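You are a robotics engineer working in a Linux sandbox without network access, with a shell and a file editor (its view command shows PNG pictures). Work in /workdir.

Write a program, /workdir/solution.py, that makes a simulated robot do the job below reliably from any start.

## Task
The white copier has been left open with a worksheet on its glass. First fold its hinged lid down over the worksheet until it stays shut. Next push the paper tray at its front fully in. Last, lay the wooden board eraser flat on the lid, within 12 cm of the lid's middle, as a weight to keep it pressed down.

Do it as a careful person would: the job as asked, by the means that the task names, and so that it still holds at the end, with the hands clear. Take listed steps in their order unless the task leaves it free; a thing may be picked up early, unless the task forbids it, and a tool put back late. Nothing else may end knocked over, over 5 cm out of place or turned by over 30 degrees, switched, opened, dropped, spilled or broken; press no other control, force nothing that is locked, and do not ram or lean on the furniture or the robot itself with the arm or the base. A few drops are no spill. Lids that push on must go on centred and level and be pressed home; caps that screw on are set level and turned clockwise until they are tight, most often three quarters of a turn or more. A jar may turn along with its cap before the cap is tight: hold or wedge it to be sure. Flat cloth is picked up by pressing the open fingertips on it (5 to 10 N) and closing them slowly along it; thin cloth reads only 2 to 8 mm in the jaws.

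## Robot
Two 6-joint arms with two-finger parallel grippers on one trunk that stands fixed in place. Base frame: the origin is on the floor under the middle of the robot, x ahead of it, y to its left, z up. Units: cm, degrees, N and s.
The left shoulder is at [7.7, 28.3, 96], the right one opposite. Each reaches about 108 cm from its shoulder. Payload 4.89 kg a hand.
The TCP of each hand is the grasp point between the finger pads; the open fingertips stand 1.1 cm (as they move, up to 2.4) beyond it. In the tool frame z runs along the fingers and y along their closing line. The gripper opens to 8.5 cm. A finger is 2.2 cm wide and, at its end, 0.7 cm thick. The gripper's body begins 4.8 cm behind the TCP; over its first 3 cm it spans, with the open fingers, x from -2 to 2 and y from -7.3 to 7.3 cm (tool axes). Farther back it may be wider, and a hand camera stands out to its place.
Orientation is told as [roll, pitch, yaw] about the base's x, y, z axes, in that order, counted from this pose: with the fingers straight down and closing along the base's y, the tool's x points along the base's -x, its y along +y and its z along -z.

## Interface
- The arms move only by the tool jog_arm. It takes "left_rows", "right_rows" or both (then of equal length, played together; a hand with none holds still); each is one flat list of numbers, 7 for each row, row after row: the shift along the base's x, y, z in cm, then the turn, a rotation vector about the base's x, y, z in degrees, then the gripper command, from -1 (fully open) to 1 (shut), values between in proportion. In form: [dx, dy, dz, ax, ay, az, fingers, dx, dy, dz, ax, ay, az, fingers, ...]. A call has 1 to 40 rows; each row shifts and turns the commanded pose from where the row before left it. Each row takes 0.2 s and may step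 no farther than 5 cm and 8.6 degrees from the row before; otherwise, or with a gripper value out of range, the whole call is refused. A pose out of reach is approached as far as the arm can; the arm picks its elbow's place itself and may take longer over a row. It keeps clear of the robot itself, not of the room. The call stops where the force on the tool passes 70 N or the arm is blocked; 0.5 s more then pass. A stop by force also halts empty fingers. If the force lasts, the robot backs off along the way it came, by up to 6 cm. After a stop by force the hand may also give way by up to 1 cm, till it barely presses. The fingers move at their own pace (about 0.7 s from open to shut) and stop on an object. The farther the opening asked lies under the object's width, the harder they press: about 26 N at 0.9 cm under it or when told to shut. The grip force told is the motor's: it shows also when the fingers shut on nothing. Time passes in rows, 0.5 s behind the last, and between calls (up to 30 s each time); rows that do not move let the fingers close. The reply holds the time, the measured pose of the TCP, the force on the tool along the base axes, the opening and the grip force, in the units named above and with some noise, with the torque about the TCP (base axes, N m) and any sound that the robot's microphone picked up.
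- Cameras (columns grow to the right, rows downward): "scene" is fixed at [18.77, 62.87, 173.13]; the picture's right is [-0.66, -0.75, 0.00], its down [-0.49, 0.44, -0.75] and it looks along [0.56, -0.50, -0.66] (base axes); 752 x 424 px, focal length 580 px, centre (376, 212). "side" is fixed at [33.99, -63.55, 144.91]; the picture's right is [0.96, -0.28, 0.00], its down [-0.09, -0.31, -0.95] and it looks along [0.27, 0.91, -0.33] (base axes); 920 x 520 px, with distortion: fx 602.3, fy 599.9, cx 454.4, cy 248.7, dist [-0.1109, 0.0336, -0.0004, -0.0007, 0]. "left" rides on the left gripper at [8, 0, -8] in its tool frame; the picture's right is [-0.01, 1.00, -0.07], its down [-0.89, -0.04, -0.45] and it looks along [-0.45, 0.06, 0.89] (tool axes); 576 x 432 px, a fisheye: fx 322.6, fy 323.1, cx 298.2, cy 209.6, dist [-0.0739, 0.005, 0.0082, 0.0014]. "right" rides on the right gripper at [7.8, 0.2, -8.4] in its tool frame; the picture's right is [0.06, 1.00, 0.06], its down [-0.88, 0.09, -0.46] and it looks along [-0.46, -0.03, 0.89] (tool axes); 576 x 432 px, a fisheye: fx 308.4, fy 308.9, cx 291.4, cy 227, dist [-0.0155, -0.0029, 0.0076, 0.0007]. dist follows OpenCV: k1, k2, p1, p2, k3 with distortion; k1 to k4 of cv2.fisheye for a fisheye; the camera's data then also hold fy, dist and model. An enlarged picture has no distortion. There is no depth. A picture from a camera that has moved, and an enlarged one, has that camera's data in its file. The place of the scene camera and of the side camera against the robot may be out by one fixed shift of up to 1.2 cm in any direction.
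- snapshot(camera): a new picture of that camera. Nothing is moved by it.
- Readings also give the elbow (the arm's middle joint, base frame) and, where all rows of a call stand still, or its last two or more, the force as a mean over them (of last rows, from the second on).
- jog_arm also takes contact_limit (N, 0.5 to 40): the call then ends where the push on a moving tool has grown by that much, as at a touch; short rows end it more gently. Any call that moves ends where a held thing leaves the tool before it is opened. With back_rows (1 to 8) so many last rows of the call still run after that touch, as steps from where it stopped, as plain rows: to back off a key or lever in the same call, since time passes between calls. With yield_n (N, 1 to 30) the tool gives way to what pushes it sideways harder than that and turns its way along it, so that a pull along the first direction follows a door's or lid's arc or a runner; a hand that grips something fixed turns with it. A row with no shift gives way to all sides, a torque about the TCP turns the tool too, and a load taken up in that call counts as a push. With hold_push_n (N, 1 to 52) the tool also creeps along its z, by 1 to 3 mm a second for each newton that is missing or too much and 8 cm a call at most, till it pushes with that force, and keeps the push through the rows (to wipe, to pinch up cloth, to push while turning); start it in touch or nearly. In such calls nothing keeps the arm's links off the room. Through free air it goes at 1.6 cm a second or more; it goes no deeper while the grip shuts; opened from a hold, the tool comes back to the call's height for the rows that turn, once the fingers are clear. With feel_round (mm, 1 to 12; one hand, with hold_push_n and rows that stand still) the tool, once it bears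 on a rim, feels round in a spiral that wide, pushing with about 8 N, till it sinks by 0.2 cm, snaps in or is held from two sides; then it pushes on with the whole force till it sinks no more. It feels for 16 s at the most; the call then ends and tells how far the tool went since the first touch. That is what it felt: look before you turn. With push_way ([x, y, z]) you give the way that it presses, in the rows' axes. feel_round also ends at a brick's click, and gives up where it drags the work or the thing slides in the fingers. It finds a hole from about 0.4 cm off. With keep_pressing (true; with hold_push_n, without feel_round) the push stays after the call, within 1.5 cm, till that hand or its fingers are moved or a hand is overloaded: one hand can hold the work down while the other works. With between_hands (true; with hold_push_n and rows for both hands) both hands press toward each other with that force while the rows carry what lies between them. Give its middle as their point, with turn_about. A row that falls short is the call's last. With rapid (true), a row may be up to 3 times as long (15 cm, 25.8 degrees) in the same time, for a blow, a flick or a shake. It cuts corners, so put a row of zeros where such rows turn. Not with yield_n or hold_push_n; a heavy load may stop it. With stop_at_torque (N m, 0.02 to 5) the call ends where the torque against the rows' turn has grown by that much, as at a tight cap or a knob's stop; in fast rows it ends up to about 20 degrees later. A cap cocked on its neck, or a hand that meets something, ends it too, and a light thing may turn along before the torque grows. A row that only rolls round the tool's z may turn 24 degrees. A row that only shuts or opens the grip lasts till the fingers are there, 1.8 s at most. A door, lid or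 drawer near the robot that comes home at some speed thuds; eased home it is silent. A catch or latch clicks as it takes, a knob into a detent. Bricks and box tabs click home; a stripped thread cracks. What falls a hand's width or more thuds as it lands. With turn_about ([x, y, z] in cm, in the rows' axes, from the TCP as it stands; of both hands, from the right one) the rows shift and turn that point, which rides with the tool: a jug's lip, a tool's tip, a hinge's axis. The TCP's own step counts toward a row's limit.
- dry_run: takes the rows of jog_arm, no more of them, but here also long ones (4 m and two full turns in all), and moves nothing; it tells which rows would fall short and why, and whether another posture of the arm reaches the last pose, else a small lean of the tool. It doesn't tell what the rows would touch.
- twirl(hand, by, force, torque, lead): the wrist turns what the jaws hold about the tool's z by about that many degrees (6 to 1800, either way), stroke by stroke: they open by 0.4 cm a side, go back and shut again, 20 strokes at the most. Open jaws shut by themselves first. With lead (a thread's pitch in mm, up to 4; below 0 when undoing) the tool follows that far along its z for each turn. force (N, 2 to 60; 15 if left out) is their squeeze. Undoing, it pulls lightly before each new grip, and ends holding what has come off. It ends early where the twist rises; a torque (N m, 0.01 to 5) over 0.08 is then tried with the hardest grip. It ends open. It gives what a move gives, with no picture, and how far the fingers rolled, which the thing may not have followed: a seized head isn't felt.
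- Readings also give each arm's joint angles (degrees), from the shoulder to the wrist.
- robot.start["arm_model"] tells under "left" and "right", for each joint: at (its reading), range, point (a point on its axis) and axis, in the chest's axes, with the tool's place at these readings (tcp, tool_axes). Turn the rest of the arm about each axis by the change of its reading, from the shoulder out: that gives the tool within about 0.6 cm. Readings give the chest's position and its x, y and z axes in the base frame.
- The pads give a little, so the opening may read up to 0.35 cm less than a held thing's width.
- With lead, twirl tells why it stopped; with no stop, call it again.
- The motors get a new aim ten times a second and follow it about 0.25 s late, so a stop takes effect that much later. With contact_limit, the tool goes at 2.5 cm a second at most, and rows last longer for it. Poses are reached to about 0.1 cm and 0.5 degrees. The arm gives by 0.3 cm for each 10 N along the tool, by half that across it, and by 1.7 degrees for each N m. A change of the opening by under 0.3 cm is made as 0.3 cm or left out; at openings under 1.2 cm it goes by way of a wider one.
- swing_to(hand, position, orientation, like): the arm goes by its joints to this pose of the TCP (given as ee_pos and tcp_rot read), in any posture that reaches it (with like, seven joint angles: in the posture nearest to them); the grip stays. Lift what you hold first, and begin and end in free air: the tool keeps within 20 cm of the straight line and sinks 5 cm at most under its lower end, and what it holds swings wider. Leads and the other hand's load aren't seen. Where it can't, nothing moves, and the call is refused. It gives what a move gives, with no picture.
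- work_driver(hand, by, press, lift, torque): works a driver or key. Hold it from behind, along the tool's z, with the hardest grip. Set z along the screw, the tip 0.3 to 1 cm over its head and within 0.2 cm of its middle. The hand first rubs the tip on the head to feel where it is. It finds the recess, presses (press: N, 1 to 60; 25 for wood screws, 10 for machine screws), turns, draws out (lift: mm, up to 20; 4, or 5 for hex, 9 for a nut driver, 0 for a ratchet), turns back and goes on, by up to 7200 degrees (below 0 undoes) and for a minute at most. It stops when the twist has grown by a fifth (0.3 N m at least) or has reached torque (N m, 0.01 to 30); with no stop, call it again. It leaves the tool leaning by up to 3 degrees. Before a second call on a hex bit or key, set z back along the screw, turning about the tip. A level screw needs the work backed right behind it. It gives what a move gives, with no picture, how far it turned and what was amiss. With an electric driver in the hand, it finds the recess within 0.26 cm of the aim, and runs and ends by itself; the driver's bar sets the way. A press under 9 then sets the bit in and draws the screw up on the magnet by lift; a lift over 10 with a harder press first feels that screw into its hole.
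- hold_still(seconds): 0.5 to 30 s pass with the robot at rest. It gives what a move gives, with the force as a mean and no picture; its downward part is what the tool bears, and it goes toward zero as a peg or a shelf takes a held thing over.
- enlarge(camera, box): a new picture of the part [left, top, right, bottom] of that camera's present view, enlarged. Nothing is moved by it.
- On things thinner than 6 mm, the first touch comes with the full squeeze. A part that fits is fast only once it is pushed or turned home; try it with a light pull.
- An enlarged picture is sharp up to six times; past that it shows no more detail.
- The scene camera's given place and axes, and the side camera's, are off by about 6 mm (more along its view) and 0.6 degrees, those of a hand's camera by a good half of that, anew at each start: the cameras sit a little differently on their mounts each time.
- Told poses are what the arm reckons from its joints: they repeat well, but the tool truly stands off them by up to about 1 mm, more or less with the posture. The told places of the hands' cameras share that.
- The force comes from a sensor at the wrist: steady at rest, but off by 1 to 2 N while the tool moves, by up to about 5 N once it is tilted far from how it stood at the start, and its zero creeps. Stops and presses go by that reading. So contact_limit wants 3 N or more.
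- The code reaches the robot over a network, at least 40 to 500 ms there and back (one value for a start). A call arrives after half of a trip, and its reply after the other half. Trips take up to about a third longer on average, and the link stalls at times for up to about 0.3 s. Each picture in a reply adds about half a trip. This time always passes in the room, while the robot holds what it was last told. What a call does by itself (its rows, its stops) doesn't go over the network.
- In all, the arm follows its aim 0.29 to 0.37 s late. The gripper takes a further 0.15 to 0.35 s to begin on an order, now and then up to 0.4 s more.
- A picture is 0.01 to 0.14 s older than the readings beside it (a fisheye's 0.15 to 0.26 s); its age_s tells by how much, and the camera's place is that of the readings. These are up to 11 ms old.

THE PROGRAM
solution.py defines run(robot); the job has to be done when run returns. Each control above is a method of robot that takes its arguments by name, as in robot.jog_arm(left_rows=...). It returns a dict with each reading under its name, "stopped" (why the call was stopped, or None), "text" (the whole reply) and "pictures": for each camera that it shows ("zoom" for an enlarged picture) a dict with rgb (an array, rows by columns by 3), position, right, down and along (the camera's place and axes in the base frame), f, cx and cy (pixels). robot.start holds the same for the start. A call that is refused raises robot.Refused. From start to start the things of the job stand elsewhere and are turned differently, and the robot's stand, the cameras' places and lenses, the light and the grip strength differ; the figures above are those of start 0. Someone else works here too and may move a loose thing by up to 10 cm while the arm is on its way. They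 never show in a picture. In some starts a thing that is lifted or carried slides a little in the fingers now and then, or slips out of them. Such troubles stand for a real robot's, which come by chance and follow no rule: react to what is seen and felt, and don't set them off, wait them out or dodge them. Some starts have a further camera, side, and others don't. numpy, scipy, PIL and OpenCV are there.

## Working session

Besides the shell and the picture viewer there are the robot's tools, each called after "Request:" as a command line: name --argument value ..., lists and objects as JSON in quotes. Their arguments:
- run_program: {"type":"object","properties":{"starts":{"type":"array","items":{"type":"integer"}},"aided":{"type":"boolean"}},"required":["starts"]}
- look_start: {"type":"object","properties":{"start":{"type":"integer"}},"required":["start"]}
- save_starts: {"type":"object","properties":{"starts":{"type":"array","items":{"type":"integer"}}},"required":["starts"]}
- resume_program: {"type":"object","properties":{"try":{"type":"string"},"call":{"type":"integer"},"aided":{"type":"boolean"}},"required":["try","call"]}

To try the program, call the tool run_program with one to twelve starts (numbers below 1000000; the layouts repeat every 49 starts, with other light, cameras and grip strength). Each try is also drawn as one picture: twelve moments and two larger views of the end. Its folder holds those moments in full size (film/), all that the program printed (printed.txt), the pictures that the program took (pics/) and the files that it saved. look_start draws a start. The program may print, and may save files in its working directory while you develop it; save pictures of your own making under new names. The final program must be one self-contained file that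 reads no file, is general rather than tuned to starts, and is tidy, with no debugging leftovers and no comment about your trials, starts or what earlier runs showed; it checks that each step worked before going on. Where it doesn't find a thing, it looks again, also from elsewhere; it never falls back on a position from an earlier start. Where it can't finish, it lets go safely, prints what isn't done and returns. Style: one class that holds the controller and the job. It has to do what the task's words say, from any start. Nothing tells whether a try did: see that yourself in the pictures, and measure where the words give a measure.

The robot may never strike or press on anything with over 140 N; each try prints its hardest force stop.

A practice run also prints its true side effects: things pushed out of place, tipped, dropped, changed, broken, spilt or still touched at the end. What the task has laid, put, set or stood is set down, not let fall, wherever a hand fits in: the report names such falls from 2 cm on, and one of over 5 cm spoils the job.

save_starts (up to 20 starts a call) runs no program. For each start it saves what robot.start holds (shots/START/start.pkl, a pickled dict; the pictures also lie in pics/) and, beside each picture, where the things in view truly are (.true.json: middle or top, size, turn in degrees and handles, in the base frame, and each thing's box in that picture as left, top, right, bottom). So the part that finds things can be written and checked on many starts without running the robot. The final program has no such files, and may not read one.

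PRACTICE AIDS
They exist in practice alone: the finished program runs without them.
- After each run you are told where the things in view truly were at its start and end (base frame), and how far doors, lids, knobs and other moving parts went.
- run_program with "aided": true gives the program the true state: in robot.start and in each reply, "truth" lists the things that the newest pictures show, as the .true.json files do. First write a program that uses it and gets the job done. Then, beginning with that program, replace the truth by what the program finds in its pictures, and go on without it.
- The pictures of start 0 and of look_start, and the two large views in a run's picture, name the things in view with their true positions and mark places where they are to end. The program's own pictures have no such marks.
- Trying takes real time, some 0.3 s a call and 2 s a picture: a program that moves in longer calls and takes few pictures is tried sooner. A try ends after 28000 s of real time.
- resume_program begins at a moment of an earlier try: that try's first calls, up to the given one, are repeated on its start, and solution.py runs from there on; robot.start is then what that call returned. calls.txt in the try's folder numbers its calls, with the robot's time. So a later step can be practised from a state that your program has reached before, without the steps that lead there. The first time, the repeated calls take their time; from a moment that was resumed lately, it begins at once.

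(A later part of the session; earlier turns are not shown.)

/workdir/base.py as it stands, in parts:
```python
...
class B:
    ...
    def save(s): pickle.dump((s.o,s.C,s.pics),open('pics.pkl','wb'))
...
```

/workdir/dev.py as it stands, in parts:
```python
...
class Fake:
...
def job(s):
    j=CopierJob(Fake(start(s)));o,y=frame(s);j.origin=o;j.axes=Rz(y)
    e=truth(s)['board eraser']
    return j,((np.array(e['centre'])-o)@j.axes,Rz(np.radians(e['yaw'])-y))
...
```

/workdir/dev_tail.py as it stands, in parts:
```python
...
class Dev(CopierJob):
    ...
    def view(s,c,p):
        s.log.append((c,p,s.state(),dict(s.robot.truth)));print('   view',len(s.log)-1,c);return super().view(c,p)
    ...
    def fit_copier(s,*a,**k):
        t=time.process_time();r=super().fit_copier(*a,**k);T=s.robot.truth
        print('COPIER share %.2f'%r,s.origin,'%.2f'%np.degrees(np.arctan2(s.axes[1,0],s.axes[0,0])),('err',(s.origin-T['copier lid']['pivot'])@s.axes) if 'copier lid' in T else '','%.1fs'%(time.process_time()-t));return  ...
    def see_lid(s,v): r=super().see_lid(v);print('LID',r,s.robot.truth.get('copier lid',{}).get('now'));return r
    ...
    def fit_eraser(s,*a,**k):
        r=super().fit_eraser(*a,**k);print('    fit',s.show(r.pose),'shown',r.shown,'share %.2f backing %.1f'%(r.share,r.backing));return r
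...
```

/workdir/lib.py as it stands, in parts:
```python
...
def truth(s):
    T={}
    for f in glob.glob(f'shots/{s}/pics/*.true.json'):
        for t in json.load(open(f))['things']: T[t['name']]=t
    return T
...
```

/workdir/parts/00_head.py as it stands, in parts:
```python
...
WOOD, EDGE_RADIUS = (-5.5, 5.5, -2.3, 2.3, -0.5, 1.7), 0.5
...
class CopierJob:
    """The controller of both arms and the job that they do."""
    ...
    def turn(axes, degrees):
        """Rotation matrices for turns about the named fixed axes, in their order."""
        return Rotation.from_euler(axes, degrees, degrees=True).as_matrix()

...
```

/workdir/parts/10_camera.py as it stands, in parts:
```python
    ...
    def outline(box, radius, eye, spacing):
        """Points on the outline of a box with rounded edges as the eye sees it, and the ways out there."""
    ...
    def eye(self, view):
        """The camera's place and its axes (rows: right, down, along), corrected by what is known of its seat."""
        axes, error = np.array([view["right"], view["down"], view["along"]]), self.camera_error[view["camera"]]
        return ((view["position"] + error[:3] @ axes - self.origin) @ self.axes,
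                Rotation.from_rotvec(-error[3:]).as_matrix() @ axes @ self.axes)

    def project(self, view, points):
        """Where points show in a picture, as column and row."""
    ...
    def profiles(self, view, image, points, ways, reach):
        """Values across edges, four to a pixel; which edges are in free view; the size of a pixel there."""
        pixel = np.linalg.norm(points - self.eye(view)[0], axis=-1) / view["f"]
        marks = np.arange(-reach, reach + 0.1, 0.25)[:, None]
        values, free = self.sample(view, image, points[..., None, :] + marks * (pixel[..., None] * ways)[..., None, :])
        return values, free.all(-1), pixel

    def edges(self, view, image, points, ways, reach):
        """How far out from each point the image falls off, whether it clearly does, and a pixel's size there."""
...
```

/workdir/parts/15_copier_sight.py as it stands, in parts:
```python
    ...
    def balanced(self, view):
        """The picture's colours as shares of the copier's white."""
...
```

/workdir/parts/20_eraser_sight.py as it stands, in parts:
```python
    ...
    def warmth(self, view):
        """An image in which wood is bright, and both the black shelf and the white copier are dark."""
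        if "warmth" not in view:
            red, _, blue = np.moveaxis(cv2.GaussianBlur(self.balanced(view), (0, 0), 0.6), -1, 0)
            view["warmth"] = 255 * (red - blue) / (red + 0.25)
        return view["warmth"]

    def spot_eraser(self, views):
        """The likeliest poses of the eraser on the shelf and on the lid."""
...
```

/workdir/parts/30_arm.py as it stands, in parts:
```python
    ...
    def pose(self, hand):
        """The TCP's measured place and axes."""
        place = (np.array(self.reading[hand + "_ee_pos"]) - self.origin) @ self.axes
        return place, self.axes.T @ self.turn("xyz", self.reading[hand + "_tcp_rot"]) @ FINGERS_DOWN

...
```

```bash
cd /workdir && cut -c1-200 runs/017_start1/printed.txt | grep -v '^ *$'
```

```text
   view 0 scene
   view 1 right
   view 2 left
   view 3 side
  1.8 l 4 [ 42.76  -3.71 130.95] F [-0.8 -0.1  1.1] op 8.53 gap -41.87 
   view 4 scene
   view 5 right
   view 6 left
   view 7 side
COPIER share 0.92 [ 91.44 -24.71  91.76] 6.18 ('err', array([0.05, 0.08, 0.06])) 0.6s
LID 52.5 52.5
TRAY 10.2 10.0
STROKE right [[180.0, 35.0, -180.0], [180.0, 35.0, -180.0]]
  11.9 r 4 [-62.71  -5.57  45.85] F [0.1 0.2 0.8] op 0.0 gap 7.02 
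  plan 25 0.2s room 4.56
  17.8 r 21 [-11.82  -3.96  26.33] F [-0.4 -0.6  0.3] op 0.0 gap 4.59 
  25.7 r 34 [-26.78  -4.     4.74] F [-4.3  2.5  6.4] op 0.0 gap 2.10 
  30.6 r 29 [-26.81  -4.05   2.58] F [-0.9 -0.1  0.7] op 0.0 gap 0.02 12 stopped in row 20 (right hand): the force on the tool changed by as mu
  33.2 r 7 [-26.69  -4.07   2.56] F [-1.4  0.2  1.4] op 0.0 gap -0.03 20 stopped in row 7 (right hand): the force on the tool changed by as muc
SHORT -0.05
  36.1 r 9 [-27.73  -4.05   9.5 ] F [-1.  -0.7  0.4] op 0.0 gap 6.93 
   view 8 scene
   view 9 right
   view 10 left
   view 11 side
LID 1.5 -0.0
COPIER share 0.89 [ 91.36 -24.76  91.7 ] 6.16 ('err', array([-0.04,  0.04,  0.  ])) 0.3s
STROKE left [[180.0, 25.0, 135.0], [-180.0, 70.0, 135.0]]
  plan 20 0.1s room 6.98
  45.0 r 13 [-47.54  -5.37  31.25] F [ 0.   0.4 -0.3] op 0.0 gap 7.02 
  48.0 l 4 [-46.05  26.15  39.25] F [-0.7 -0.2  0.9] op 0.0 gap 7.02 
  plan 23 0.2s room 3.46
  53.8 l 21 [-51.12   0.91  -8.88] F [-0.4  0.3  0.9] op 0.0 gap 3.48 
  60.1 l 24 [-43.96   1.31  -9.53] F [-3.5  0.1  2.8] op 0.0 gap -1.33 35
  66.2 l 23 [-38.73   1.37 -10.43] F [-3.8 -0.5  0.7] op 0.0 gap -1.50 35
  70.2 l 21 [-37.38   1.39 -10.44] F [-4.4  0.2  0.8] op 0.0 gap -1.44 12 stopped in row 15 (left hand): the force on the tool changed by as muc
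  72.8 l 7 [-37.38   1.39 -10.43] F [-4.6 -0.4  1.2] op 0.0 gap -1.48 20 stopped in row 7 (left hand): the force on the tool changed by as much
SHORT -0.49
  74.4 l 3 [-39.25   1.47 -10.39] F [-1.4  1.   1.1] op 0.0 gap -1.35 
  79.1 l 18 [-46.28   1.15  -9.26] F [-0.5  0.4  0.9] op 0.0 gap -0.81 
   view 12 scene
   view 13 right
   view 14 left
   view 15 side
COPIER share 0.90 [ 91.36 -24.74  91.71] 6.22 ('err', array([-0.03,  0.07,  0.01])) 0.7s
TRAY 0.4 0.0
SURVEY right [-16.  -23.5  -8.8]
  plan 32 0.2s room 6.60
  87.7 l 19 [-67.65  36.53  17.73] F [-0.2 -0.2  0.1] op 0.0 gap 7.02 
  plan 19 0.2s room 5.55
  95.0 r 28 [-22.07 -21.6   13.42] F [-1.6 -0.1  0. ] op 0.0 gap 5.52 
   view 16 right
  plan 16 0.2s room 5.52
  103.2 r 30 [-17.88 -21.35  14.  ] F [-0.9 -0.4  0.6] op 0.0 gap 7.02 
   view 17 right
COPIER share 0.90 [ 91.36 -24.81  91.72] 6.20 ('err', array([-0.04, -0.01,  0.02])) 0.5s
    fit [-20.52 -28.85 -10.48] 57 tilt 0 shown 126 share 0.83 backing 24.6
    fit [-14.14 -23.75   1.69] -0 tilt 0 shown 50 share 0.65 backing 1.0
ERASER [-20.52 -28.85 -10.48] 57 tilt 0  TRUE [-20.6  -28.93 -10.52] 56 tilt 0 0
GRASP merit 1.44 room 2.12 right [ 0.   4.  -1.5 -1.3  0.   0. ] 6.5 0.4s
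PICK
  107.5 r 4 [-17.87 -21.29  14.  ] F [-1.1 -0.5  0.5] op 6.57 gap 7.02 
  plan 17 0.1s room 1.85
  111.9 r 14 [-19.4  -25.44   5.54] F [-0.4  0.4  0.4] op 6.57 gap 3.38 
  118.0 r 12 [-21.3  -29.75  -4.73] F [0.2 0.5 0.3] op 6.57 gap 2.19 15
   view 18 right
    fit [-20.74 -29.01 -10.47] 57 tilt 0 shown 57 share 0.34 backing 8.6
    fit [-20.74 -29.   -10.49] 57 tilt 0 shown 57 share 0.34 backing 8.6
    fit [-30.4 -36.4   1.7] 0 tilt 0 shown 2 share 0.00 backing 0.0
ERASER None  TRUE [-20.6  -28.93 -10.52] 56 tilt 0 0
SURVEY right [-16.  -23.5  -8.8]
  plan 15 0.1s room 1.85
  124.7 r 12 [-19.43 -25.61   5.26] F [ 0.1 -0.5 -0.4] op 6.57 gap 3.28 15
  129.1 r 15 [-17.48 -20.31  13.87] F [-0.5  0.1  0. ] op 6.57 gap 7.02 
   view 19 right
COPIER share 0.89 [ 91.36 -24.8   91.72] 6.20 ('err', array([-0.04,  0.  ,  0.02])) 0.5s
    fit [-20.33 -28.9  -10.5 ] 56 tilt 0 shown 59 share 0.61 backing 11.0
    fit [-25.18   1.22   1.7 ] 19 tilt 0 shown 26 share 0.07 backing 0.0
ERASER [-20.33 -28.9  -10.5 ] 56 tilt 0  TRUE [-20.61 -28.94 -10.52] 56 tilt 0 0
GRASP merit 1.45 room 2.15 right [ 0.   4.  -1.5 -1.3  0.   0. ] 6.5 0.3s
PICK
  plan 15 0.2s room 1.85
  135.0 r 14 [-19.4  -24.64   6.26] F [-0.7  0.4 -0.2] op 6.57 gap 4.10 
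  141.6 r 13 [-21.04 -29.73  -4.73] F [0.4 0.5 0.7] op 6.57 gap 2.27 15
   view 20 right
    fit [-20.73 -28.99 -10.49] 57 tilt 0 shown 54 share 0.25 backing 5.3
    fit [-20.73 -28.99 -10.49] 57 tilt 0 shown 54 share 0.25 backing 6.3
    fit [-30.51 -36.23   1.7 ] 2 tilt 0 shown 4 share 0.33 backing 0.6
ERASER None  TRUE [-20.61 -28.94 -10.52] 56 tilt 0 0
SURVEY right [-16.  -23.5  -8.8]
  plan 15 0.1s room 1.86
  148.0 r 11 [-19.21 -26.12   4.77] F [-0.7 -0.1 -0.1] op 6.57 gap 2.79 15
  152.4 r 15 [-17.43 -20.22  13.96] F [-0.1  0.5  0.8] op 6.57 gap 7.02 
   view 21 right
COPIER share 0.89 [ 91.36 -24.8   91.71] 6.20 ('err', array([-0.04,  0.01,  0.01])) 0.5s
    fit [-20.32 -28.91 -10.5 ] 57 tilt 0 shown 61 share 0.63 backing 11.0
    fit [-24.74   1.25   1.7 ] 15 tilt 0 shown 28 share 0.10 backing 0.0
ERASER [-20.32 -28.91 -10.5 ] 57 tilt 0  TRUE [-20.61 -28.94 -10.51] 56 tilt 0 0
GRASP merit 1.45 room 2.15 right [ 0.   4.  -1.5 -1.3  0.   0. ] 6.5 0.3s
PICK
  plan 15 0.1s room 1.86
  158.3 r 14 [-19.43 -24.7    6.2 ] F [0.4 0.7 1.1] op 6.57 gap 4.02 
  164.9 r 13 [-21.05 -29.84  -4.69] F [ 0.2 -0.   0.3] op 6.57 gap 2.19 15
   view 22 right
    fit [-20.65 -29.08 -10.49] 56 tilt 0 shown 59 share 0.28 backing 6.9
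    fit [-20.67 -29.06 -10.49] 57 tilt 0 shown 58 share 0.30 backing 6.5
    fit [-30.4  -36.38   1.7 ] 0 tilt 0 shown 3 share 0.20 backing 0.0
ERASER None  TRUE [-20.61 -28.94 -10.51] 56 tilt 0 0
SURVEY right [-16.  -23.5  -8.8]
  plan 15 0.1s room 1.86
  171.6 r 12 [-19.18 -25.69   5.12] F [0.1 0.2 0.3] op 6.57 gap 3.17 15
  176.0 r 15 [-17.48 -20.22  14.09] F [-0.9 -0.7  0. ] op 6.57 gap 7.02 
   view 23 right
COPIER share 0.90 [ 91.36 -24.79  91.72] 6.20 ('err', array([-0.04,  0.01,  0.02])) 0.6s
    fit [-20.32 -28.93 -10.5 ] 57 tilt 0 shown 60 share 0.58 backing 11.0
    fit [-24.89   1.57   1.7 ] 25 tilt 0 shown 24 share 0.00 backing 0.0
ERASER [-20.32 -28.93 -10.5 ] 57 tilt 0  TRUE [-20.61 -28.95 -10.52] 56 tilt 0 0
GRASP merit 1.42 room 2.27 right [ 0.   0.  -7.  -1.3  0.   0. ] 6.5 0.3s
PICK
  plan 17 0.2s room 1.93
  182.0 r 14 [-20.12 -24.87   6.35] F [-0.2 -0.1  0.7] op 6.57 gap 3.99 
  187.0 r 9 [-20.96 -28.65  -1.26] F [-0.2  0.   0.6] op 6.57 gap 2.72 15
  189.1 r 3 [-21.58 -29.68  -4.76] F [ 0.2 -0.1  1. ] op 6.57 gap 2.52 
   view 24 right
    fit [-20.79 -28.95 -10.49] 56 tilt 0 shown 54 share 0.36 backing 7.6
    fit [-20.79 -28.95 -10.49] 56 tilt 0 shown 54 share 0.38 backing 8.0
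    fit [-30.4 -36.4   1.7] 0 tilt 0 shown 0 share 0.00 backing 0.0
ERASER None  TRUE [-20.61 -28.95 -10.52] 56 tilt 0 0
SURVEY right [-16.  -23.5  -8.8]
  plan 17 0.2s room 1.93
  191.9 r 2 [-21.15 -29.19  -2.45] F [-0.5  0.2  0.1] op 6.57 gap 3.02 
  196.8 r 9 [-19.97 -25.88   5.29] F [0.4 0.2 0.5] op 6.57 gap 3.05 15
  201.3 r 15 [-17.43 -20.19  14.01] F [-0.9 -0.   0.5] op 6.57 gap 7.02 
   view 25 right
COPIER share 0.89 [ 91.36 -24.79  91.71] 6.20 ('err', array([-0.04,  0.01,  0.01])) 0.6s
    fit [-20.36 -28.92 -10.5 ] 57 tilt 0 shown 61 share 0.62 backing 11.0
    fit [-25.83   4.     1.7 ] 25 tilt 0 shown 14 share 0.88 backing 1.7
ERASER [-20.36 -28.92 -10.5 ] 57 tilt 0  TRUE [-20.61 -28.95 -10.51] 56 tilt 0 0
GRASP merit 1.45 room 2.14 right [ 0.   4.  -1.5 -1.3  0.   0. ] 6.5 0.3s
PICK
  plan 15 0.1s room 1.86
  207.3 r 14 [-19.52 -24.83   6.18] F [0.  0.  0.3] op 6.57 gap 3.95 
  213.8 r 13 [-21.07 -29.76  -4.74] F [ 0.4 -0.   0.2] op 6.57 gap 2.30 15
   view 26 right
    fit [-20.65 -29.08 -10.48] 55 tilt 0 shown 59 share 0.39 backing 8.4
    fit [-20.67 -29.07 -10.48] 55 tilt 0 shown 58 share 0.38 backing 8.4
    fit [-30.4  -36.32   1.7 ] 1 tilt 0 shown 4 share 0.17 backing 0.0
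ERASER None  TRUE [-20.61 -28.95 -10.51] 56 tilt 0 0
SURVEY right [-16.  -23.5  -8.8]
  plan 15 0.1s room 1.86
  216.3 r 1 [-20.83 -29.28  -3.75] F [-0.5  0.4 -0.3] op 6.57 gap 2.63 
  221.4 r 10 [-19.25 -26.19   4.71] F [ 0.4  0.3 -0.5] op 6.57 gap 2.74 15
  225.9 r 15 [-17.43 -20.28  13.99] F [0.5 0.8 0.2] op 6.57 gap 7.02 
   view 27 right
COPIER share 0.89 [ 91.36 -24.79  91.71] 6.20 ('err', array([-0.04,  0.01,  0.01])) 0.7s
    fit [-20.32 -28.93 -10.5 ] 56 tilt 0 shown 59 share 0.57 backing 11.0
    fit [-24.9    1.56   1.7 ] 25 tilt 0 shown 24 share 0.00 backing 0.0
ERASER None  TRUE [-20.61 -28.95 -10.51] 56 tilt 0 0
SURVEY left [-16.  -23.5  -8.8]
SURVEY right [-20.  -25.5  -8.8]
  plan 6 0.0s room 7.02
  229.3 r 3 [-21.39 -22.21  14.02] F [ 0.3 -0.4  0.5] op 6.57 gap 7.02 
   view 28 right
COPIER share 0.89 [ 91.35 -24.8   91.71] 6.20 ('err', array([-0.05,  0.  ,  0.01])) 0.6s
    fit [-20.53 -28.96 -10.48] 56 tilt 0 shown 58 share 0.97 backing 15.6
    fit [-16.4 -11.6   1.7] -85 tilt 0 shown 14 share 0.00 backing 0.0
ERASER [-20.53 -28.96 -10.48] 56 tilt 0  TRUE [-20.59 -28.94 -10.51] 56 tilt 0 0
GRASP merit 1.42 room 2.30 right [ 0.   0.  -7.  -1.3  0.   0. ] 6.5 0.3s
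PICK
  plan 15 0.2s room 1.95
  235.5 r 14 [-20.3  -25.01   6.34] F [ 0.5 -1.   0.7] op 6.57 gap 3.82 
  240.5 r 9 [-21.21 -28.8   -1.33] F [-0.3  0.3  0.8] op 6.57 gap 2.80 15
  242.5 r 3 [-21.79 -29.65  -4.62] F [0.6 0.1 1.2] op 6.57 gap 2.68 
   view 29 right
    fit [-20.78 -28.98 -10.47] 56 tilt 0 shown 54 share 0.43 backing 9.3
    fit [-20.78 -28.97 -10.49] 56 tilt 0 shown 54 share 0.43 backing 9.3
    fit [-30.4 -36.4   1.7] 0 tilt 0 shown 0 share 0.00 backing 0.0
ERASER [-20.53 -28.96 -10.48] 56 tilt 0  TRUE [-20.59 -28.94 -10.51] 56 tilt 0 0
  244.5 r 1 [-21.81 -29.65  -4.73] F [-0.1  0.4  1.1] op 6.57 gap 2.53 7
  248.0 r 12 [-21.32 -29.9   -9.2 ] F [0.1 0.6 0.4] op 6.57 gap 2.24 7
  251.2 r 9 [-21.32 -29.9   -9.19] F [-0.1  0.3  0.8] op 4.84 gap 2.25 
  253.1 r 4 [-21.32 -29.9   -9.19] F [-0.2  0.5  1. ] op 4.84 gap 2.07 
  256.2 r 10 [-21.78 -29.65  -4.65] F [ 0.1  0.6 -0.8] op 4.84 gap 1.43 15
LAY
   view 30 right
    fit [-21.04 -28.83  -5.96] 56 tilt 0 shown 37 share 0.49 backing 5.7
    fit [-21.77 -28.94  -4.86] 65 tilt 57 shown 11 share 0.69 backing 3.3
    fit [-21.46 -28.63  -4.99] 61 tilt 44 shown 11 share 0.46 backing 1.0
    fit [-21.21 -28.54  -5.2 ] 58 tilt 31 shown 19 share 0.62 backing 5.9
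    fit [-21.38 -28.82  -5.53] 58 tilt 3 shown 24 share 0.65 backing 6.2
    fit [-21.29 -28.86  -5.7 ] 57 tilt 1 shown 31 share 0.61 backing 6.3
    fit [-21.34 -28.95  -5.58] 56 tilt 2 shown 32 share 0.56 backing 5.7
    fit [-21.43 -29.78  -6.53] 53 tilt 24 shown 24 share 0.31 backing 1.9
    fit [-21.35 -29.45  -6.61] 49 tilt 45 shown 0 share 0.00 backing 0.0
    fit [-21.55 -29.75  -6.67] 44 tilt 59 shown 1 share 0.00 backing 0.0
HELD [-1.23  0.    1.3 ] [-0.93  0.17  1.04] [-21.29 -28.86  -5.7 ] 57 tilt 1  TRUE [-20.97 -28.7   -5.91] 56 tilt 0 0
  plan 16 0.1s room 1.54
  273.1 r 33 [-14.95  -4.8    6.22] F [ 0.2  0.2 -0.2] op 4.84 gap 3.46 12
   view 31 right
    fit [-14.4   -3.98   5.14] 56 tilt 0 shown 34 share 0.94 backing 9.6
HELD [-0.93  0.17  1.04] [-0.93  0.17  1.04] [-14.43  -4.01   5.17] 56 tilt 0  TRUE [-14.15  -3.89   4.99] 56 tilt 0 1
  275.1 r 2 [-14.9   -4.8    5.27] F [ 0.2 -0.1  0.2] op 4.84 gap 2.47 8
  279.9 r 25 [-14.88  -4.81   3.06] F [0.9 1.1 1.2] op 4.84 gap 0.24 7 stopped in row 19 (right hand): the force on the tool changed by as mu
  283.4 r 9 [-14.88  -4.82   3.06] F [0.4 0.6 1. ] op 6.88 gap 0.54 
  286.2 r 6 [-15.38  -4.39   7.5 ] F [0.2 0.3 0.8] op 6.88 gap 5.34 15
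   view 32 right
    fit [ -5.44 -28.25 -10.5 ] -40 tilt 0 shown 8 share 0.40 backing 0.8
    fit [-14.19  -3.96   1.68] 55 tilt 0 shown 64 share 0.97 backing 12.6
ERASER [-14.19  -3.96   1.68] 55 tilt 0  TRUE [-14.15  -3.89   1.69] 56 tilt 0 0
WITHDRAW
  plan 28 0.1s room 5.34
  292.9 r 22 [-62.59  -5.54  45.89] F [-0.   0.7 -0.4] op 6.88 gap 7.02 
END t 292.9
```

View /workdir/runs/017_start1/film.png

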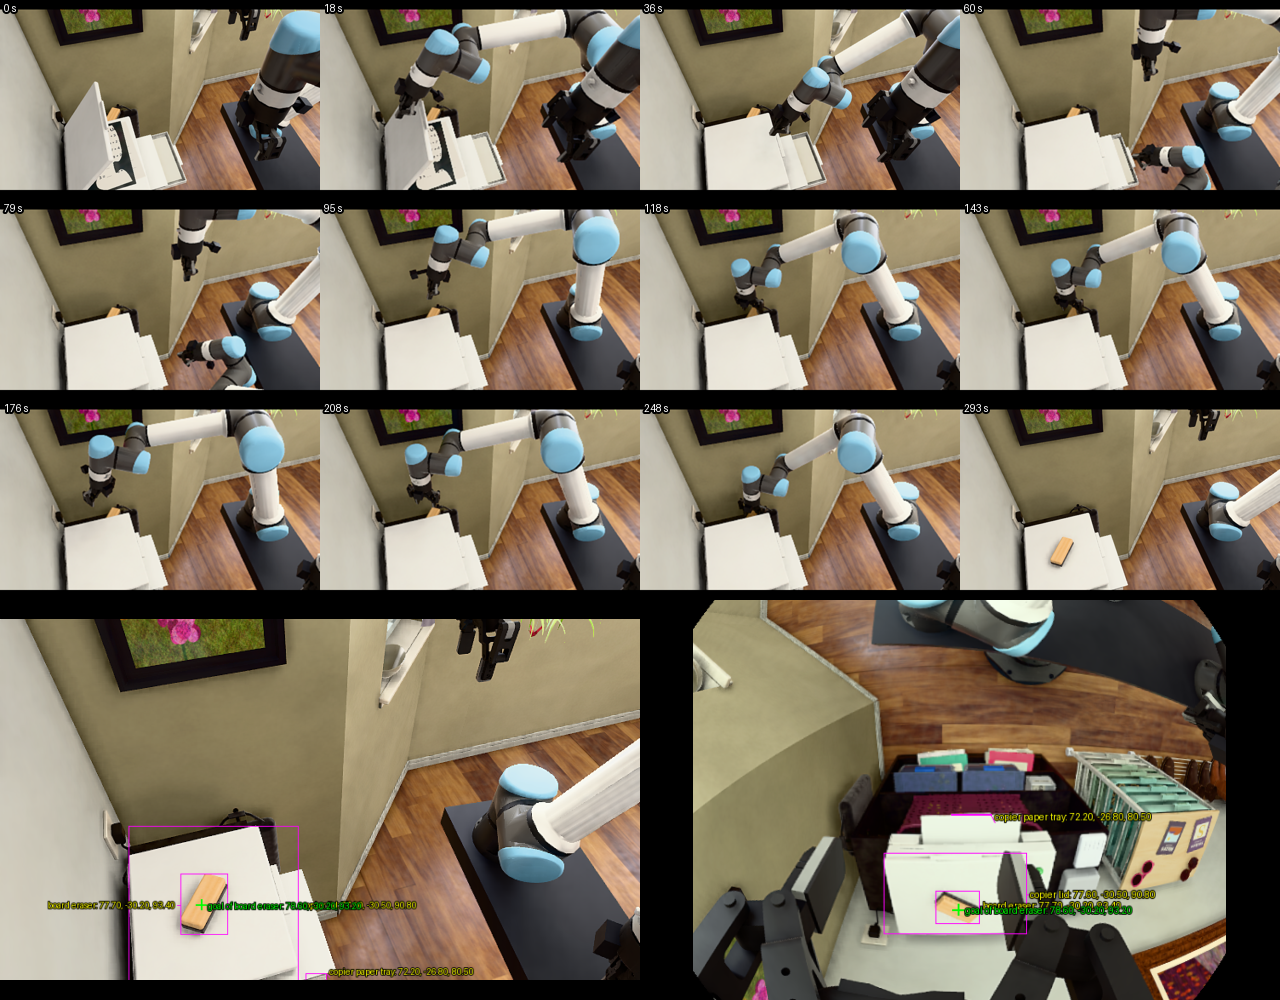

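```bash
cd /workdir && cat >> dev.py <<'EOF'
def replay(run):
    st,log=pickle.load(open(f'runs/{run}/log.pkl','rb'));j=CopierJob(Fake(st))
    def at(i,later=None):
        c,p,state,T=log[i];j.__dict__.update({k:(dict(v) if isinstance(v,dict) else v) for k,v in state.items()});v=j.view(c,p)
        if later is not None: j.__dict__.update({k:log[later][2][k] for k in('origin','axes','camera_error')})
        e=T.get('board eraser')
        return v,e and ((np.array(e['centre'])-j.origin)@j.axes,j.axes.T@j.turn('z',e['yaw']))
    return j,at,log
def overlay(j,v,poses,scale=2,image=None):
    im=cv2.resize(v['rgb'] if image is None else image,None,fx=scale,fy=scale,interpolation=cv2.INTER_CUBIC).copy()
    for (m,a),col in zip(poses,[(0,255,0),(255,0,255),(0,255,255)]):
        rim,out=j.outline(WOOD,EDGE_RADIUS,(j.eye(v)[0]-m)@a,.5)
        for p in (j.project(v,m+rim@a.T)+.5)*scale: cv2.circle(im,p.astype(int).tolist(),1,col,-1)
    return im
EOF
cat > t.py <<'EOF'
from dev import *
from PIL import Image
j,at,log=replay('017_start1')
ims=[]
for i in (18,30):
    v,e=at(i);ims.append(overlay(j,v,[e])[100:800,200:1000])
Image.fromarray(np.hstack(ims)).save('v/a.png')
print(log[18][3]['board eraser'])
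for s in range(36): print(s,truth(s)['board eraser']['size'],truth(s)['copier lid'].get('size'),end='; ')
EOF
python t.py; grep -h -A1 "^LAY" -B2 runs/01[567]*/printed.txt | grep op | cut -c1-100;  grep -B1 '^held' runs/01[56]*/printed.txt | grep op | cut -c1-130
```

```text
{'name': 'board eraser', 'centre': [74.0, -55.8, 81.2], 'size': [11.0, 4.6, 3.4], 'yaw': 62.0, 'tilt': 0, 'foot_top_z': [79.5, 82.9]}
0 [11.0, 4.6, 3.4] None; 1 [11.0, 4.6, 3.4] None; 2 [11.0, 4.6, 3.4] None; 3 [11.0, 4.6, 3.4] None; 4 [11.0, 4.6, 3.4] None; 5 [11.0, 4.6, 3.4] None; 6 [11.0, 4.6, 3.4] None; 7 [11.0, 4.6, 3.4] None; 8 [11.0, 4.6, 3.4] None; 9 [11.0, 4.6, 3.4] None; 10 [11.0, 4.6, 3.4] None; 11 [11.0, 4.6, 3.4] None; 12 [11.0, 4.6, 3.4] None; 13 [11.0, 4.6, 3.4] None; 14 [11.0, 4.6, 3.4] None; 15 [11.0, 4.6, 3.4] None; 16 [11.0, 4.6, 3.4] None; 17 [11.0, 4.6, 3.4] None; 18 [11.0, 4.6, 3.4] None; 19 [11.0, 4.6, 3.4] None; 20 [11.0, 4.6, 3.4] None; 21 [11.0, 4.6, 3.4] None; 22 [11.0, 4.6, 3.4] None; 23 [11.0, 4.6, 3.4] None; 24 [11.0, 4.6, 3.4] None; 25 [11.0, 4.6, 3.4] None; 26 [11.0, 4.6, 3.4] None; 27 [11.0, 4.6, 3.4] None; 28 [11.0, 4.6, 3.4] None; 29 [11.0, 4.6, 3.4] None; 30 [11.0, 4.6, 3.4] None; 31 [11.0, 4.6, 3.4] None; 32 [11.0, 4.6, 3.4] None; 33 [11.0, 4.6, 3.4] None; 34 [11.0, 4.6, 3.4] None; 35 [11.0, 4.6, 3.4] None;   126.8 l 4 [-19.75 -29.67  -8.9 ] F [0.1 0.4 0.7] op 4.77 gap 2.30 
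  129.4 l 9 [-19.97 -29.38  -4.57] F [-0.2  0.4 -0.4] op 4.77 gap 1.97 15
  253.1 r 4 [-21.32 -29.9   -9.19] F [-0.2  0.5  1. ] op 4.84 gap 2.07 
  256.2 r 10 [-21.78 -29.65  -4.65] F [ 0.1  0.6 -0.8] op 4.84 gap 1.43 15
  162.5 r 4 [-20.05 -31.76  -8.82] F [0.2 0.3 0.4] op 4.93 gap 1.29 
  165.0 r 9 [-20.21 -31.14  -4.41] F [-0.2 -0.2 -1.1] op 4.93 gap 1.30 15
runs/015_start14/printed.txt-  130.3 r 31 [-17.47  -5.03   6.52] F [ 0.7  0.2 -0.2] op 4.62 gap 3.50
runs/015_start22/printed.txt-  151.3 r 32 [-14.88  -3.99   6.66] F [ 0.  -0.5 -0.9] op 4.92 gap 3.55
runs/015_start8/printed.txt-  97.3 r 31 [-19.61 -11.49   7.12] F [ 0.2 -1.1 -0.2] op 4.64 gap 3.47
runs/016_start0/printed.txt-  129.5 l 20 [-15.17  -4.46   6.77] F [-0.   0.3 -1. ] op 4.85 gap 3.63
runs/016_start12/printed.txt-  152.3 r 31 [-20.1   -4.92   6.52] F [-0.4  1.1 -3.9] op 4.6 gap 3.38
runs/016_start17/printed.txt-  109.4 r 32 [-11.61  -5.55   6.82] F [ 1.  -1.1  0.2] op 4.8 gap 3.43
runs/016_start2/printed.txt-  115.5 r 32 [-15.72  -4.2    6.77] F [-1.2  0.4 -1.1] op 4.61 gap 3.55
runs/016_start20/printed.txt-  235.4 r 31 [-11.66  -5.33   6.63] F [-0.4 -1.  -2.2] op 4.9 gap 3.47
runs/016_start21/printed.txt-  116.1 r 29 [-15.22  -5.41   7.14] F [-0.2 -1.9 -1. ] op 5.16 gap 3.59
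```

View /workdir/v/a.png

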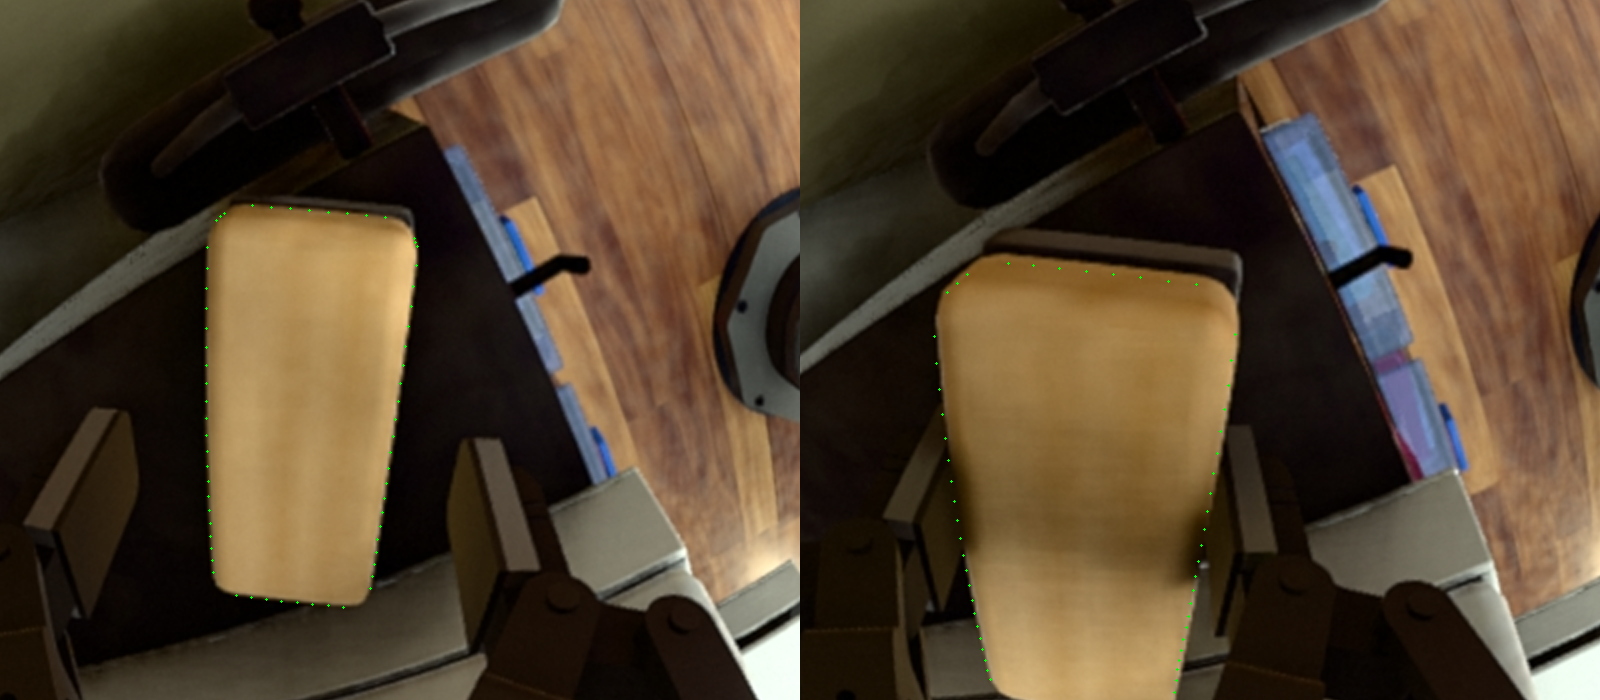

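```bash
cd /workdir && cat > t.py <<'EOF'
from dev import *
from PIL import Image
j,at,log=replay('017_start1')
ims=[]
for i in (18,19,30):
    v,e=at(i);w=np.clip(j.warmth(v)*2,0,255).astype(np.uint8);w=np.dstack([w,w,np.where(v['free'],w,160)]).astype(np.uint8)
    im=overlay(j,v,[],1,w);lens=j.eye(v)[0];rim,out=j.outline(WOOD,EDGE_RADIUS,(lens-e[0])@e[1],.5);P=e[0]+rim@e[1].T;W=out@e[1].T
    span=int(.2*v['f']/np.linalg.norm(lens-e[0]))+2
    miss,clear,px=j.edges(v,j.warmth(v),P,W,span)
    for p,c in zip(j.project(v,P+miss[:,None]*W),clear): cv2.circle(im,p.round().astype(int).tolist(),1,(0,255,0) if c else (255,0,0),-1)
    ims.append(np.vstack([v['rgb'],im]));print((v['colours']/j.balanced(v))[200,200])
    print(j.profiles(v,j.warmth(v),P,W,span+3)[0][::6,::8].round())
Image.fromarray(np.hstack(ims)).save('v/a.png')
EOF
python t.py
```

```text
[172.56 145.76    nan]
[[ 54.  66.  77.  78.  68.  57.  15.  -2. -10.]
 [ 46.  53.  59.  51.  52.  49.  39.  39.  43.]
 [ 42.  48.  53.  48.  66.  55.  34.  31.  32.]
 [ 41.  44.  49.  45.  45.  52.  40.  37.  33.]
 [ 32.  33.  34.  26.  31.  60.  24.  21.  23.]
 [ 40.  39.  39.  28.  23.  46.  14.  14.  15.]
 [ 39.  37.  38.  25.  23.  33.  24.  19.  26.]
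 [ 67.  82.  98. 100.  93.  95.  61.  69.  76.]
 [ 70.  77.  80.  79.  71.  57.   6.   6.  33.]
 [ 41.  40.  38.  37.  76.  31.  16.  10.  22.]
 [ 60.  74.  89.  88.  70.  41.  18. -14.  -6.]]
[252.37 254.63 252.37]
[[ 88.  91.  98.  96.  63.  19.  16.]
 [ 88.  93. 102. 103.  73.  27.  29.]
 [ 91.  95. 103. 103.  67.  23.  22.]
 [ 89.  92.  96.  92.  67.  27.  25.]
 [ 93.  88.  81.  80.  47.  37.  40.]
 [ 95.  92.  84.  81.  51.  39.  40.]
 [ 92.  90.  87.  82.  34.  21.  23.]
 [ 88.  90.  89.  84.  51.  25.  26.]
 [ 97.  97.  97.  86.  40.  12.   8.]
 [ 94.  93.  86.  83.  41.  25.  32.]
 [ 90.  93.  98.  95.  55.  24.  23.]]
[162.68 142.8  117.1 ]
[[ 92. 101.  94.  64.  70.  64.  57.  55.  57.  55.]
 [118. 133. 130. 118.  98.  92.  91.  84.  83.  81.]
 [ 56.  60.  63.  48.  25.  35.  20.  23.  38.  69.]
 [ 45.  47.  48.  38.  18.  17.   7.   7.   6.   8.]
 [ 64.  62.  61.  61.  54.  39.  62.  37.  23.  19.]
 [116. 127. 137. 133. 125. 116. 115. 113. 110. 105.]
 [ 57.  57.  57.  55.  42.  20.  34.  20.  19.  20.]
 [115. 120. 121. 123. 125. 116. 102. 101.  62.  69.]
 [115. 113. 110. 114. 119. 116. 105.  99.  64.  61.]
 [ 45.  45.  43.  31.  37.  20.  10.   7.   4.   3.]
 [ 83.  91. 101. 111. 114.  98. 100.  62.  33. -16.]]/workdir/t.py:11: RuntimeWarning: invalid value encountered in divide
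  ims.append(np.vstack([v['rgb'],im]));print((v['colours']/j.balanced(v))[200,200])
```

View /workdir/v/a.png

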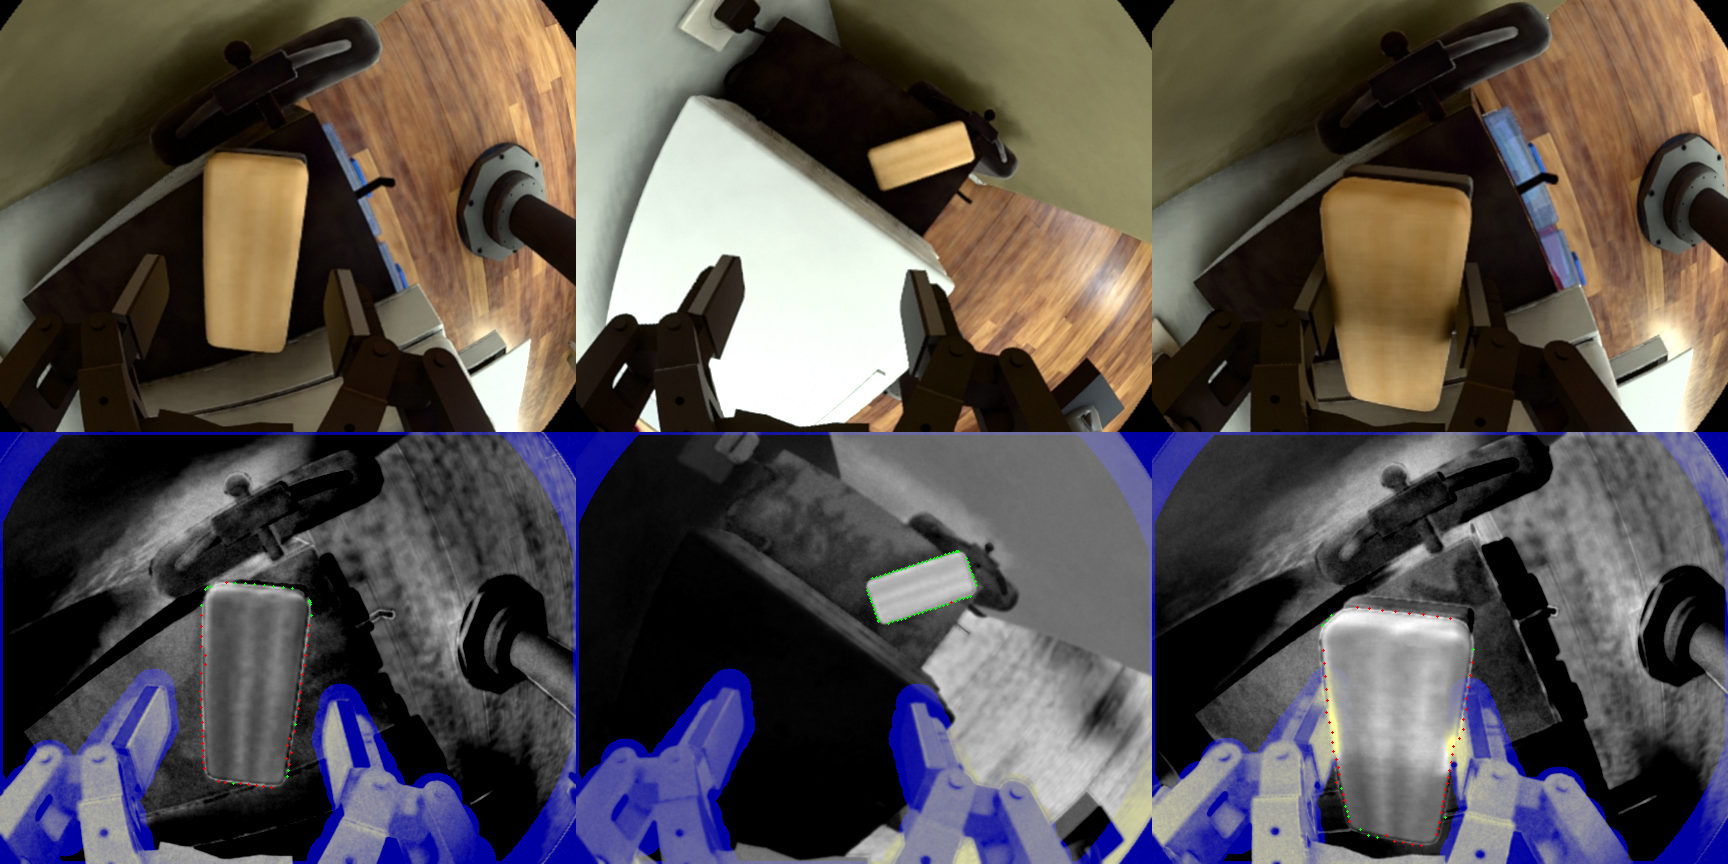

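```bash
cd /workdir && cat > t.py <<'EOF'
from dev import *
from PIL import Image
np.set_printoptions(precision=2,suppress=True,linewidth=200)
j,at,log=replay('017_start1')
v,e=at(19,20)
for r in [(1.2,),(1.2,.8),(1.2,.8,.4),(1.2,.8,.4,.2),(1.2,.8,.4,.4,.4),(.4,.2)]:
  for g in (e,j.spot_eraser([v])[0]):
    f=j.fit_eraser([v],g,reaches=r);print(r,g[0],f.pose[0],f.shown,'%.2f'%f.share)
lens=j.eye(v)[0];rim,out=j.outline(WOOD,EDGE_RADIUS,(lens-e[0])@e[1],.5);P=e[0]+rim@e[1].T;W=out@e[1].T
for span in (4,10):
    miss,clear,px=j.edges(v,j.warmth(v),P,W,span);print(miss,clear*1)
print(out[:,:2].round(0).T)
f=j.fit_eraser([v],j.spot_eraser([v])[0])
Image.fromarray(overlay(j,v,[e,f.pose],6)[600:1300,1600:2600]).save('v/a.png')
for run in ('017_start0','017_start1','017_start5'):
  j,at,log=replay(run)
  for i in range(8,len(log)):
    v,e=at(i);b=j.balanced(v);print(v['camera'][:2],(v['colours'].sum((0,1))/b.sum((0,1))).astype(int),end=' ')
  print()
EOF
python t.py
```

```text
(1.2,) [-20.61 -28.94 -10.52] [-20.39 -28.88 -10.51] 64 0.67
(1.2,) [-20.4 -28.8 -10.5] [-20.36 -28.88 -10.49] 64 0.61
(1.2, 0.8) [-20.61 -28.94 -10.52] [-20.37 -28.88 -10.51] 63 0.63
(1.2, 0.8) [-20.4 -28.8 -10.5] [-20.37 -28.89 -10.49] 63 0.62
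(1.2, 0.8, 0.4) [-20.61 -28.94 -10.52] [-20.37 -28.88 -10.51] 63 0.62
(1.2, 0.8, 0.4) [-20.4 -28.8 -10.5] [-20.37 -28.88 -10.49] 63 0.62
(1.2, 0.8, 0.4, 0.2) [-20.61 -28.94 -10.52] [-20.33 -28.9  -10.51] 59 0.61
(1.2, 0.8, 0.4, 0.2) [-20.4 -28.8 -10.5] [-20.33 -28.9  -10.5 ] 59 0.61
(1.2, 0.8, 0.4, 0.4, 0.4) [-20.61 -28.94 -10.52] [-20.37 -28.89 -10.51] 63 0.62
(1.2, 0.8, 0.4, 0.4, 0.4) [-20.4 -28.8 -10.5] [-20.37 -28.88 -10.49] 63 0.62
(0.4, 0.2) [-20.61 -28.94 -10.52] [-20.33 -28.9  -10.51] 60 0.61
(0.4, 0.2) [-20.4 -28.8 -10.5] [-20.31 -28.91 -10.5 ] 59 0.59
[0.25 0.25 0.28 0.25 0.28 0.25 0.25 0.25 0.25 0.25 0.25 0.25 0.22 0.24 0.24 0.24 0.27 0.24 0.24 0.22 0.24 0.16 0.16 0.14 0.16 0.16 0.16 0.19 0.13 0.16 0.16 0.13 0.13 0.13 0.13 0.13 0.13 0.16 0.11
 0.13 0.1  0.08 0.19 0.22 0.19 0.19 0.19 0.19 0.16 0.19 0.16 0.16 0.16 0.16 0.16 0.19 0.22 0.22 0.22 0.22 0.19 0.16 0.16 0.13] [1 1 1 1 1 1 1 1 1 1 1 1 1 1 1 1 1 1 1 1 1 1 1 1 1 1 0 1 1 1 1 1 1 1 1 1 1 1 1 1 1 1 1 1 1 1 1 1 1 1 1 1 1 1 1 1 1 1 1 1 1 1 1 1]
[0.25 0.25 0.28 0.25 0.28 0.25 0.25 0.25 0.25 0.25 0.25 0.25 0.22 0.24 0.24 0.24 0.27 0.24 0.24 0.22 0.24 0.16 0.16 0.14 0.16 0.16 0.16 0.19 0.13 0.16 0.16 0.13 0.13 0.13 0.13 0.13 0.13 0.16 0.11
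 0.13 0.1  0.08 0.19 0.22 0.19 0.19 0.19 0.19 0.16 0.19 0.16 0.16 0.16 0.16 0.16 0.19 0.22 0.22 0.22 0.22 0.19 0.16 0.16 0.13] [1 1 1 1 1 1 1 1 1 1 1 1 1 1 1 1 1 1 1 1 1 1 1 1 1 1 0 1 1 1 1 1 1 1 1 1 1 1 1 1 1 1 1 1 1 1 1 1 1 1 1 1 1 1 1 1 1 1 1 1 1 1 1 1]
[[ 0.  0.  0.  0.  0.  0.  0.  0.  0.  0.  0.  0.  0.  0.  0.  0.  0.  0.  0.  0.  0. -0. -0. -0. -0. -0. -0. -0. -0. -0. -0. -0. -0. -0. -0. -0. -0. -0. -0. -0. -0. -0.  1.  1.  1.  1.  1.  1.  1.
   1. -1. -1. -1. -1. -1. -1. -1. -1. -0. -0. -0.  1.  1.  1.]
 [-1. -1. -1. -1. -1. -1. -1. -1. -1. -1. -1. -1. -1. -1. -1. -1. -1. -1. -1. -1. -1.  1.  1.  1.  1.  1.  1.  1.  1.  1.  1.  1.  1.  1.  1.  1.  1.  1.  1.  1.  1.  1.  0.  0.  0.  0.  0.  0.  0.
   0. -0. -0. -0. -0. -0. -0. -0. -0. -1. -1. -1.  0.  0.  0.]]
sc [188 192 193] ri [205 195 196] le [212 197 195] si [203 196 189] sc [190 194 195] ri [214 199 201] le [209 194 192] si [208 201 194] ri [220 210 213] ri [247 234 237] le [193 180 178] le [202 188 186] le [140 123 110] le [166 148 138] le [202 188 187] le [206 191 190] 
sc [240 233 229] ri [237 251 238] le [232 250 237] si [213 216 223] sc [244 237 233] ri [255 255 255] le [255 254 255] si [216 219 227] ri [252 254 252] ri [253 254 253] ri [172 145 111] ri [252 254 252] ri [197 167 129] ri [242 253 242] ri [180 151 116] ri [244 254 245] ri [165 144 116] ri [241 253 242] ri [170 144 110] ri [249 254 250] ri [253 254 253] ri [178 156 126] ri [162 142 117] ri [253 254 253] ri [244 254 245] 
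sc [173 180 186] ri [216 223 222] le [208 190 200] si [201 206 199] sc [181 189 194] ri [209 213 214] le [222 203 213] si [209 214 207] ri [188 194 194] ri [204 211 211] ri [110 104  92] ri [170 176 175] ri [204 208 207] ri [188 193 193] ri [158 132 113] ri [144 120 102] ri [172 178 176] ri [170 176 175] 
```

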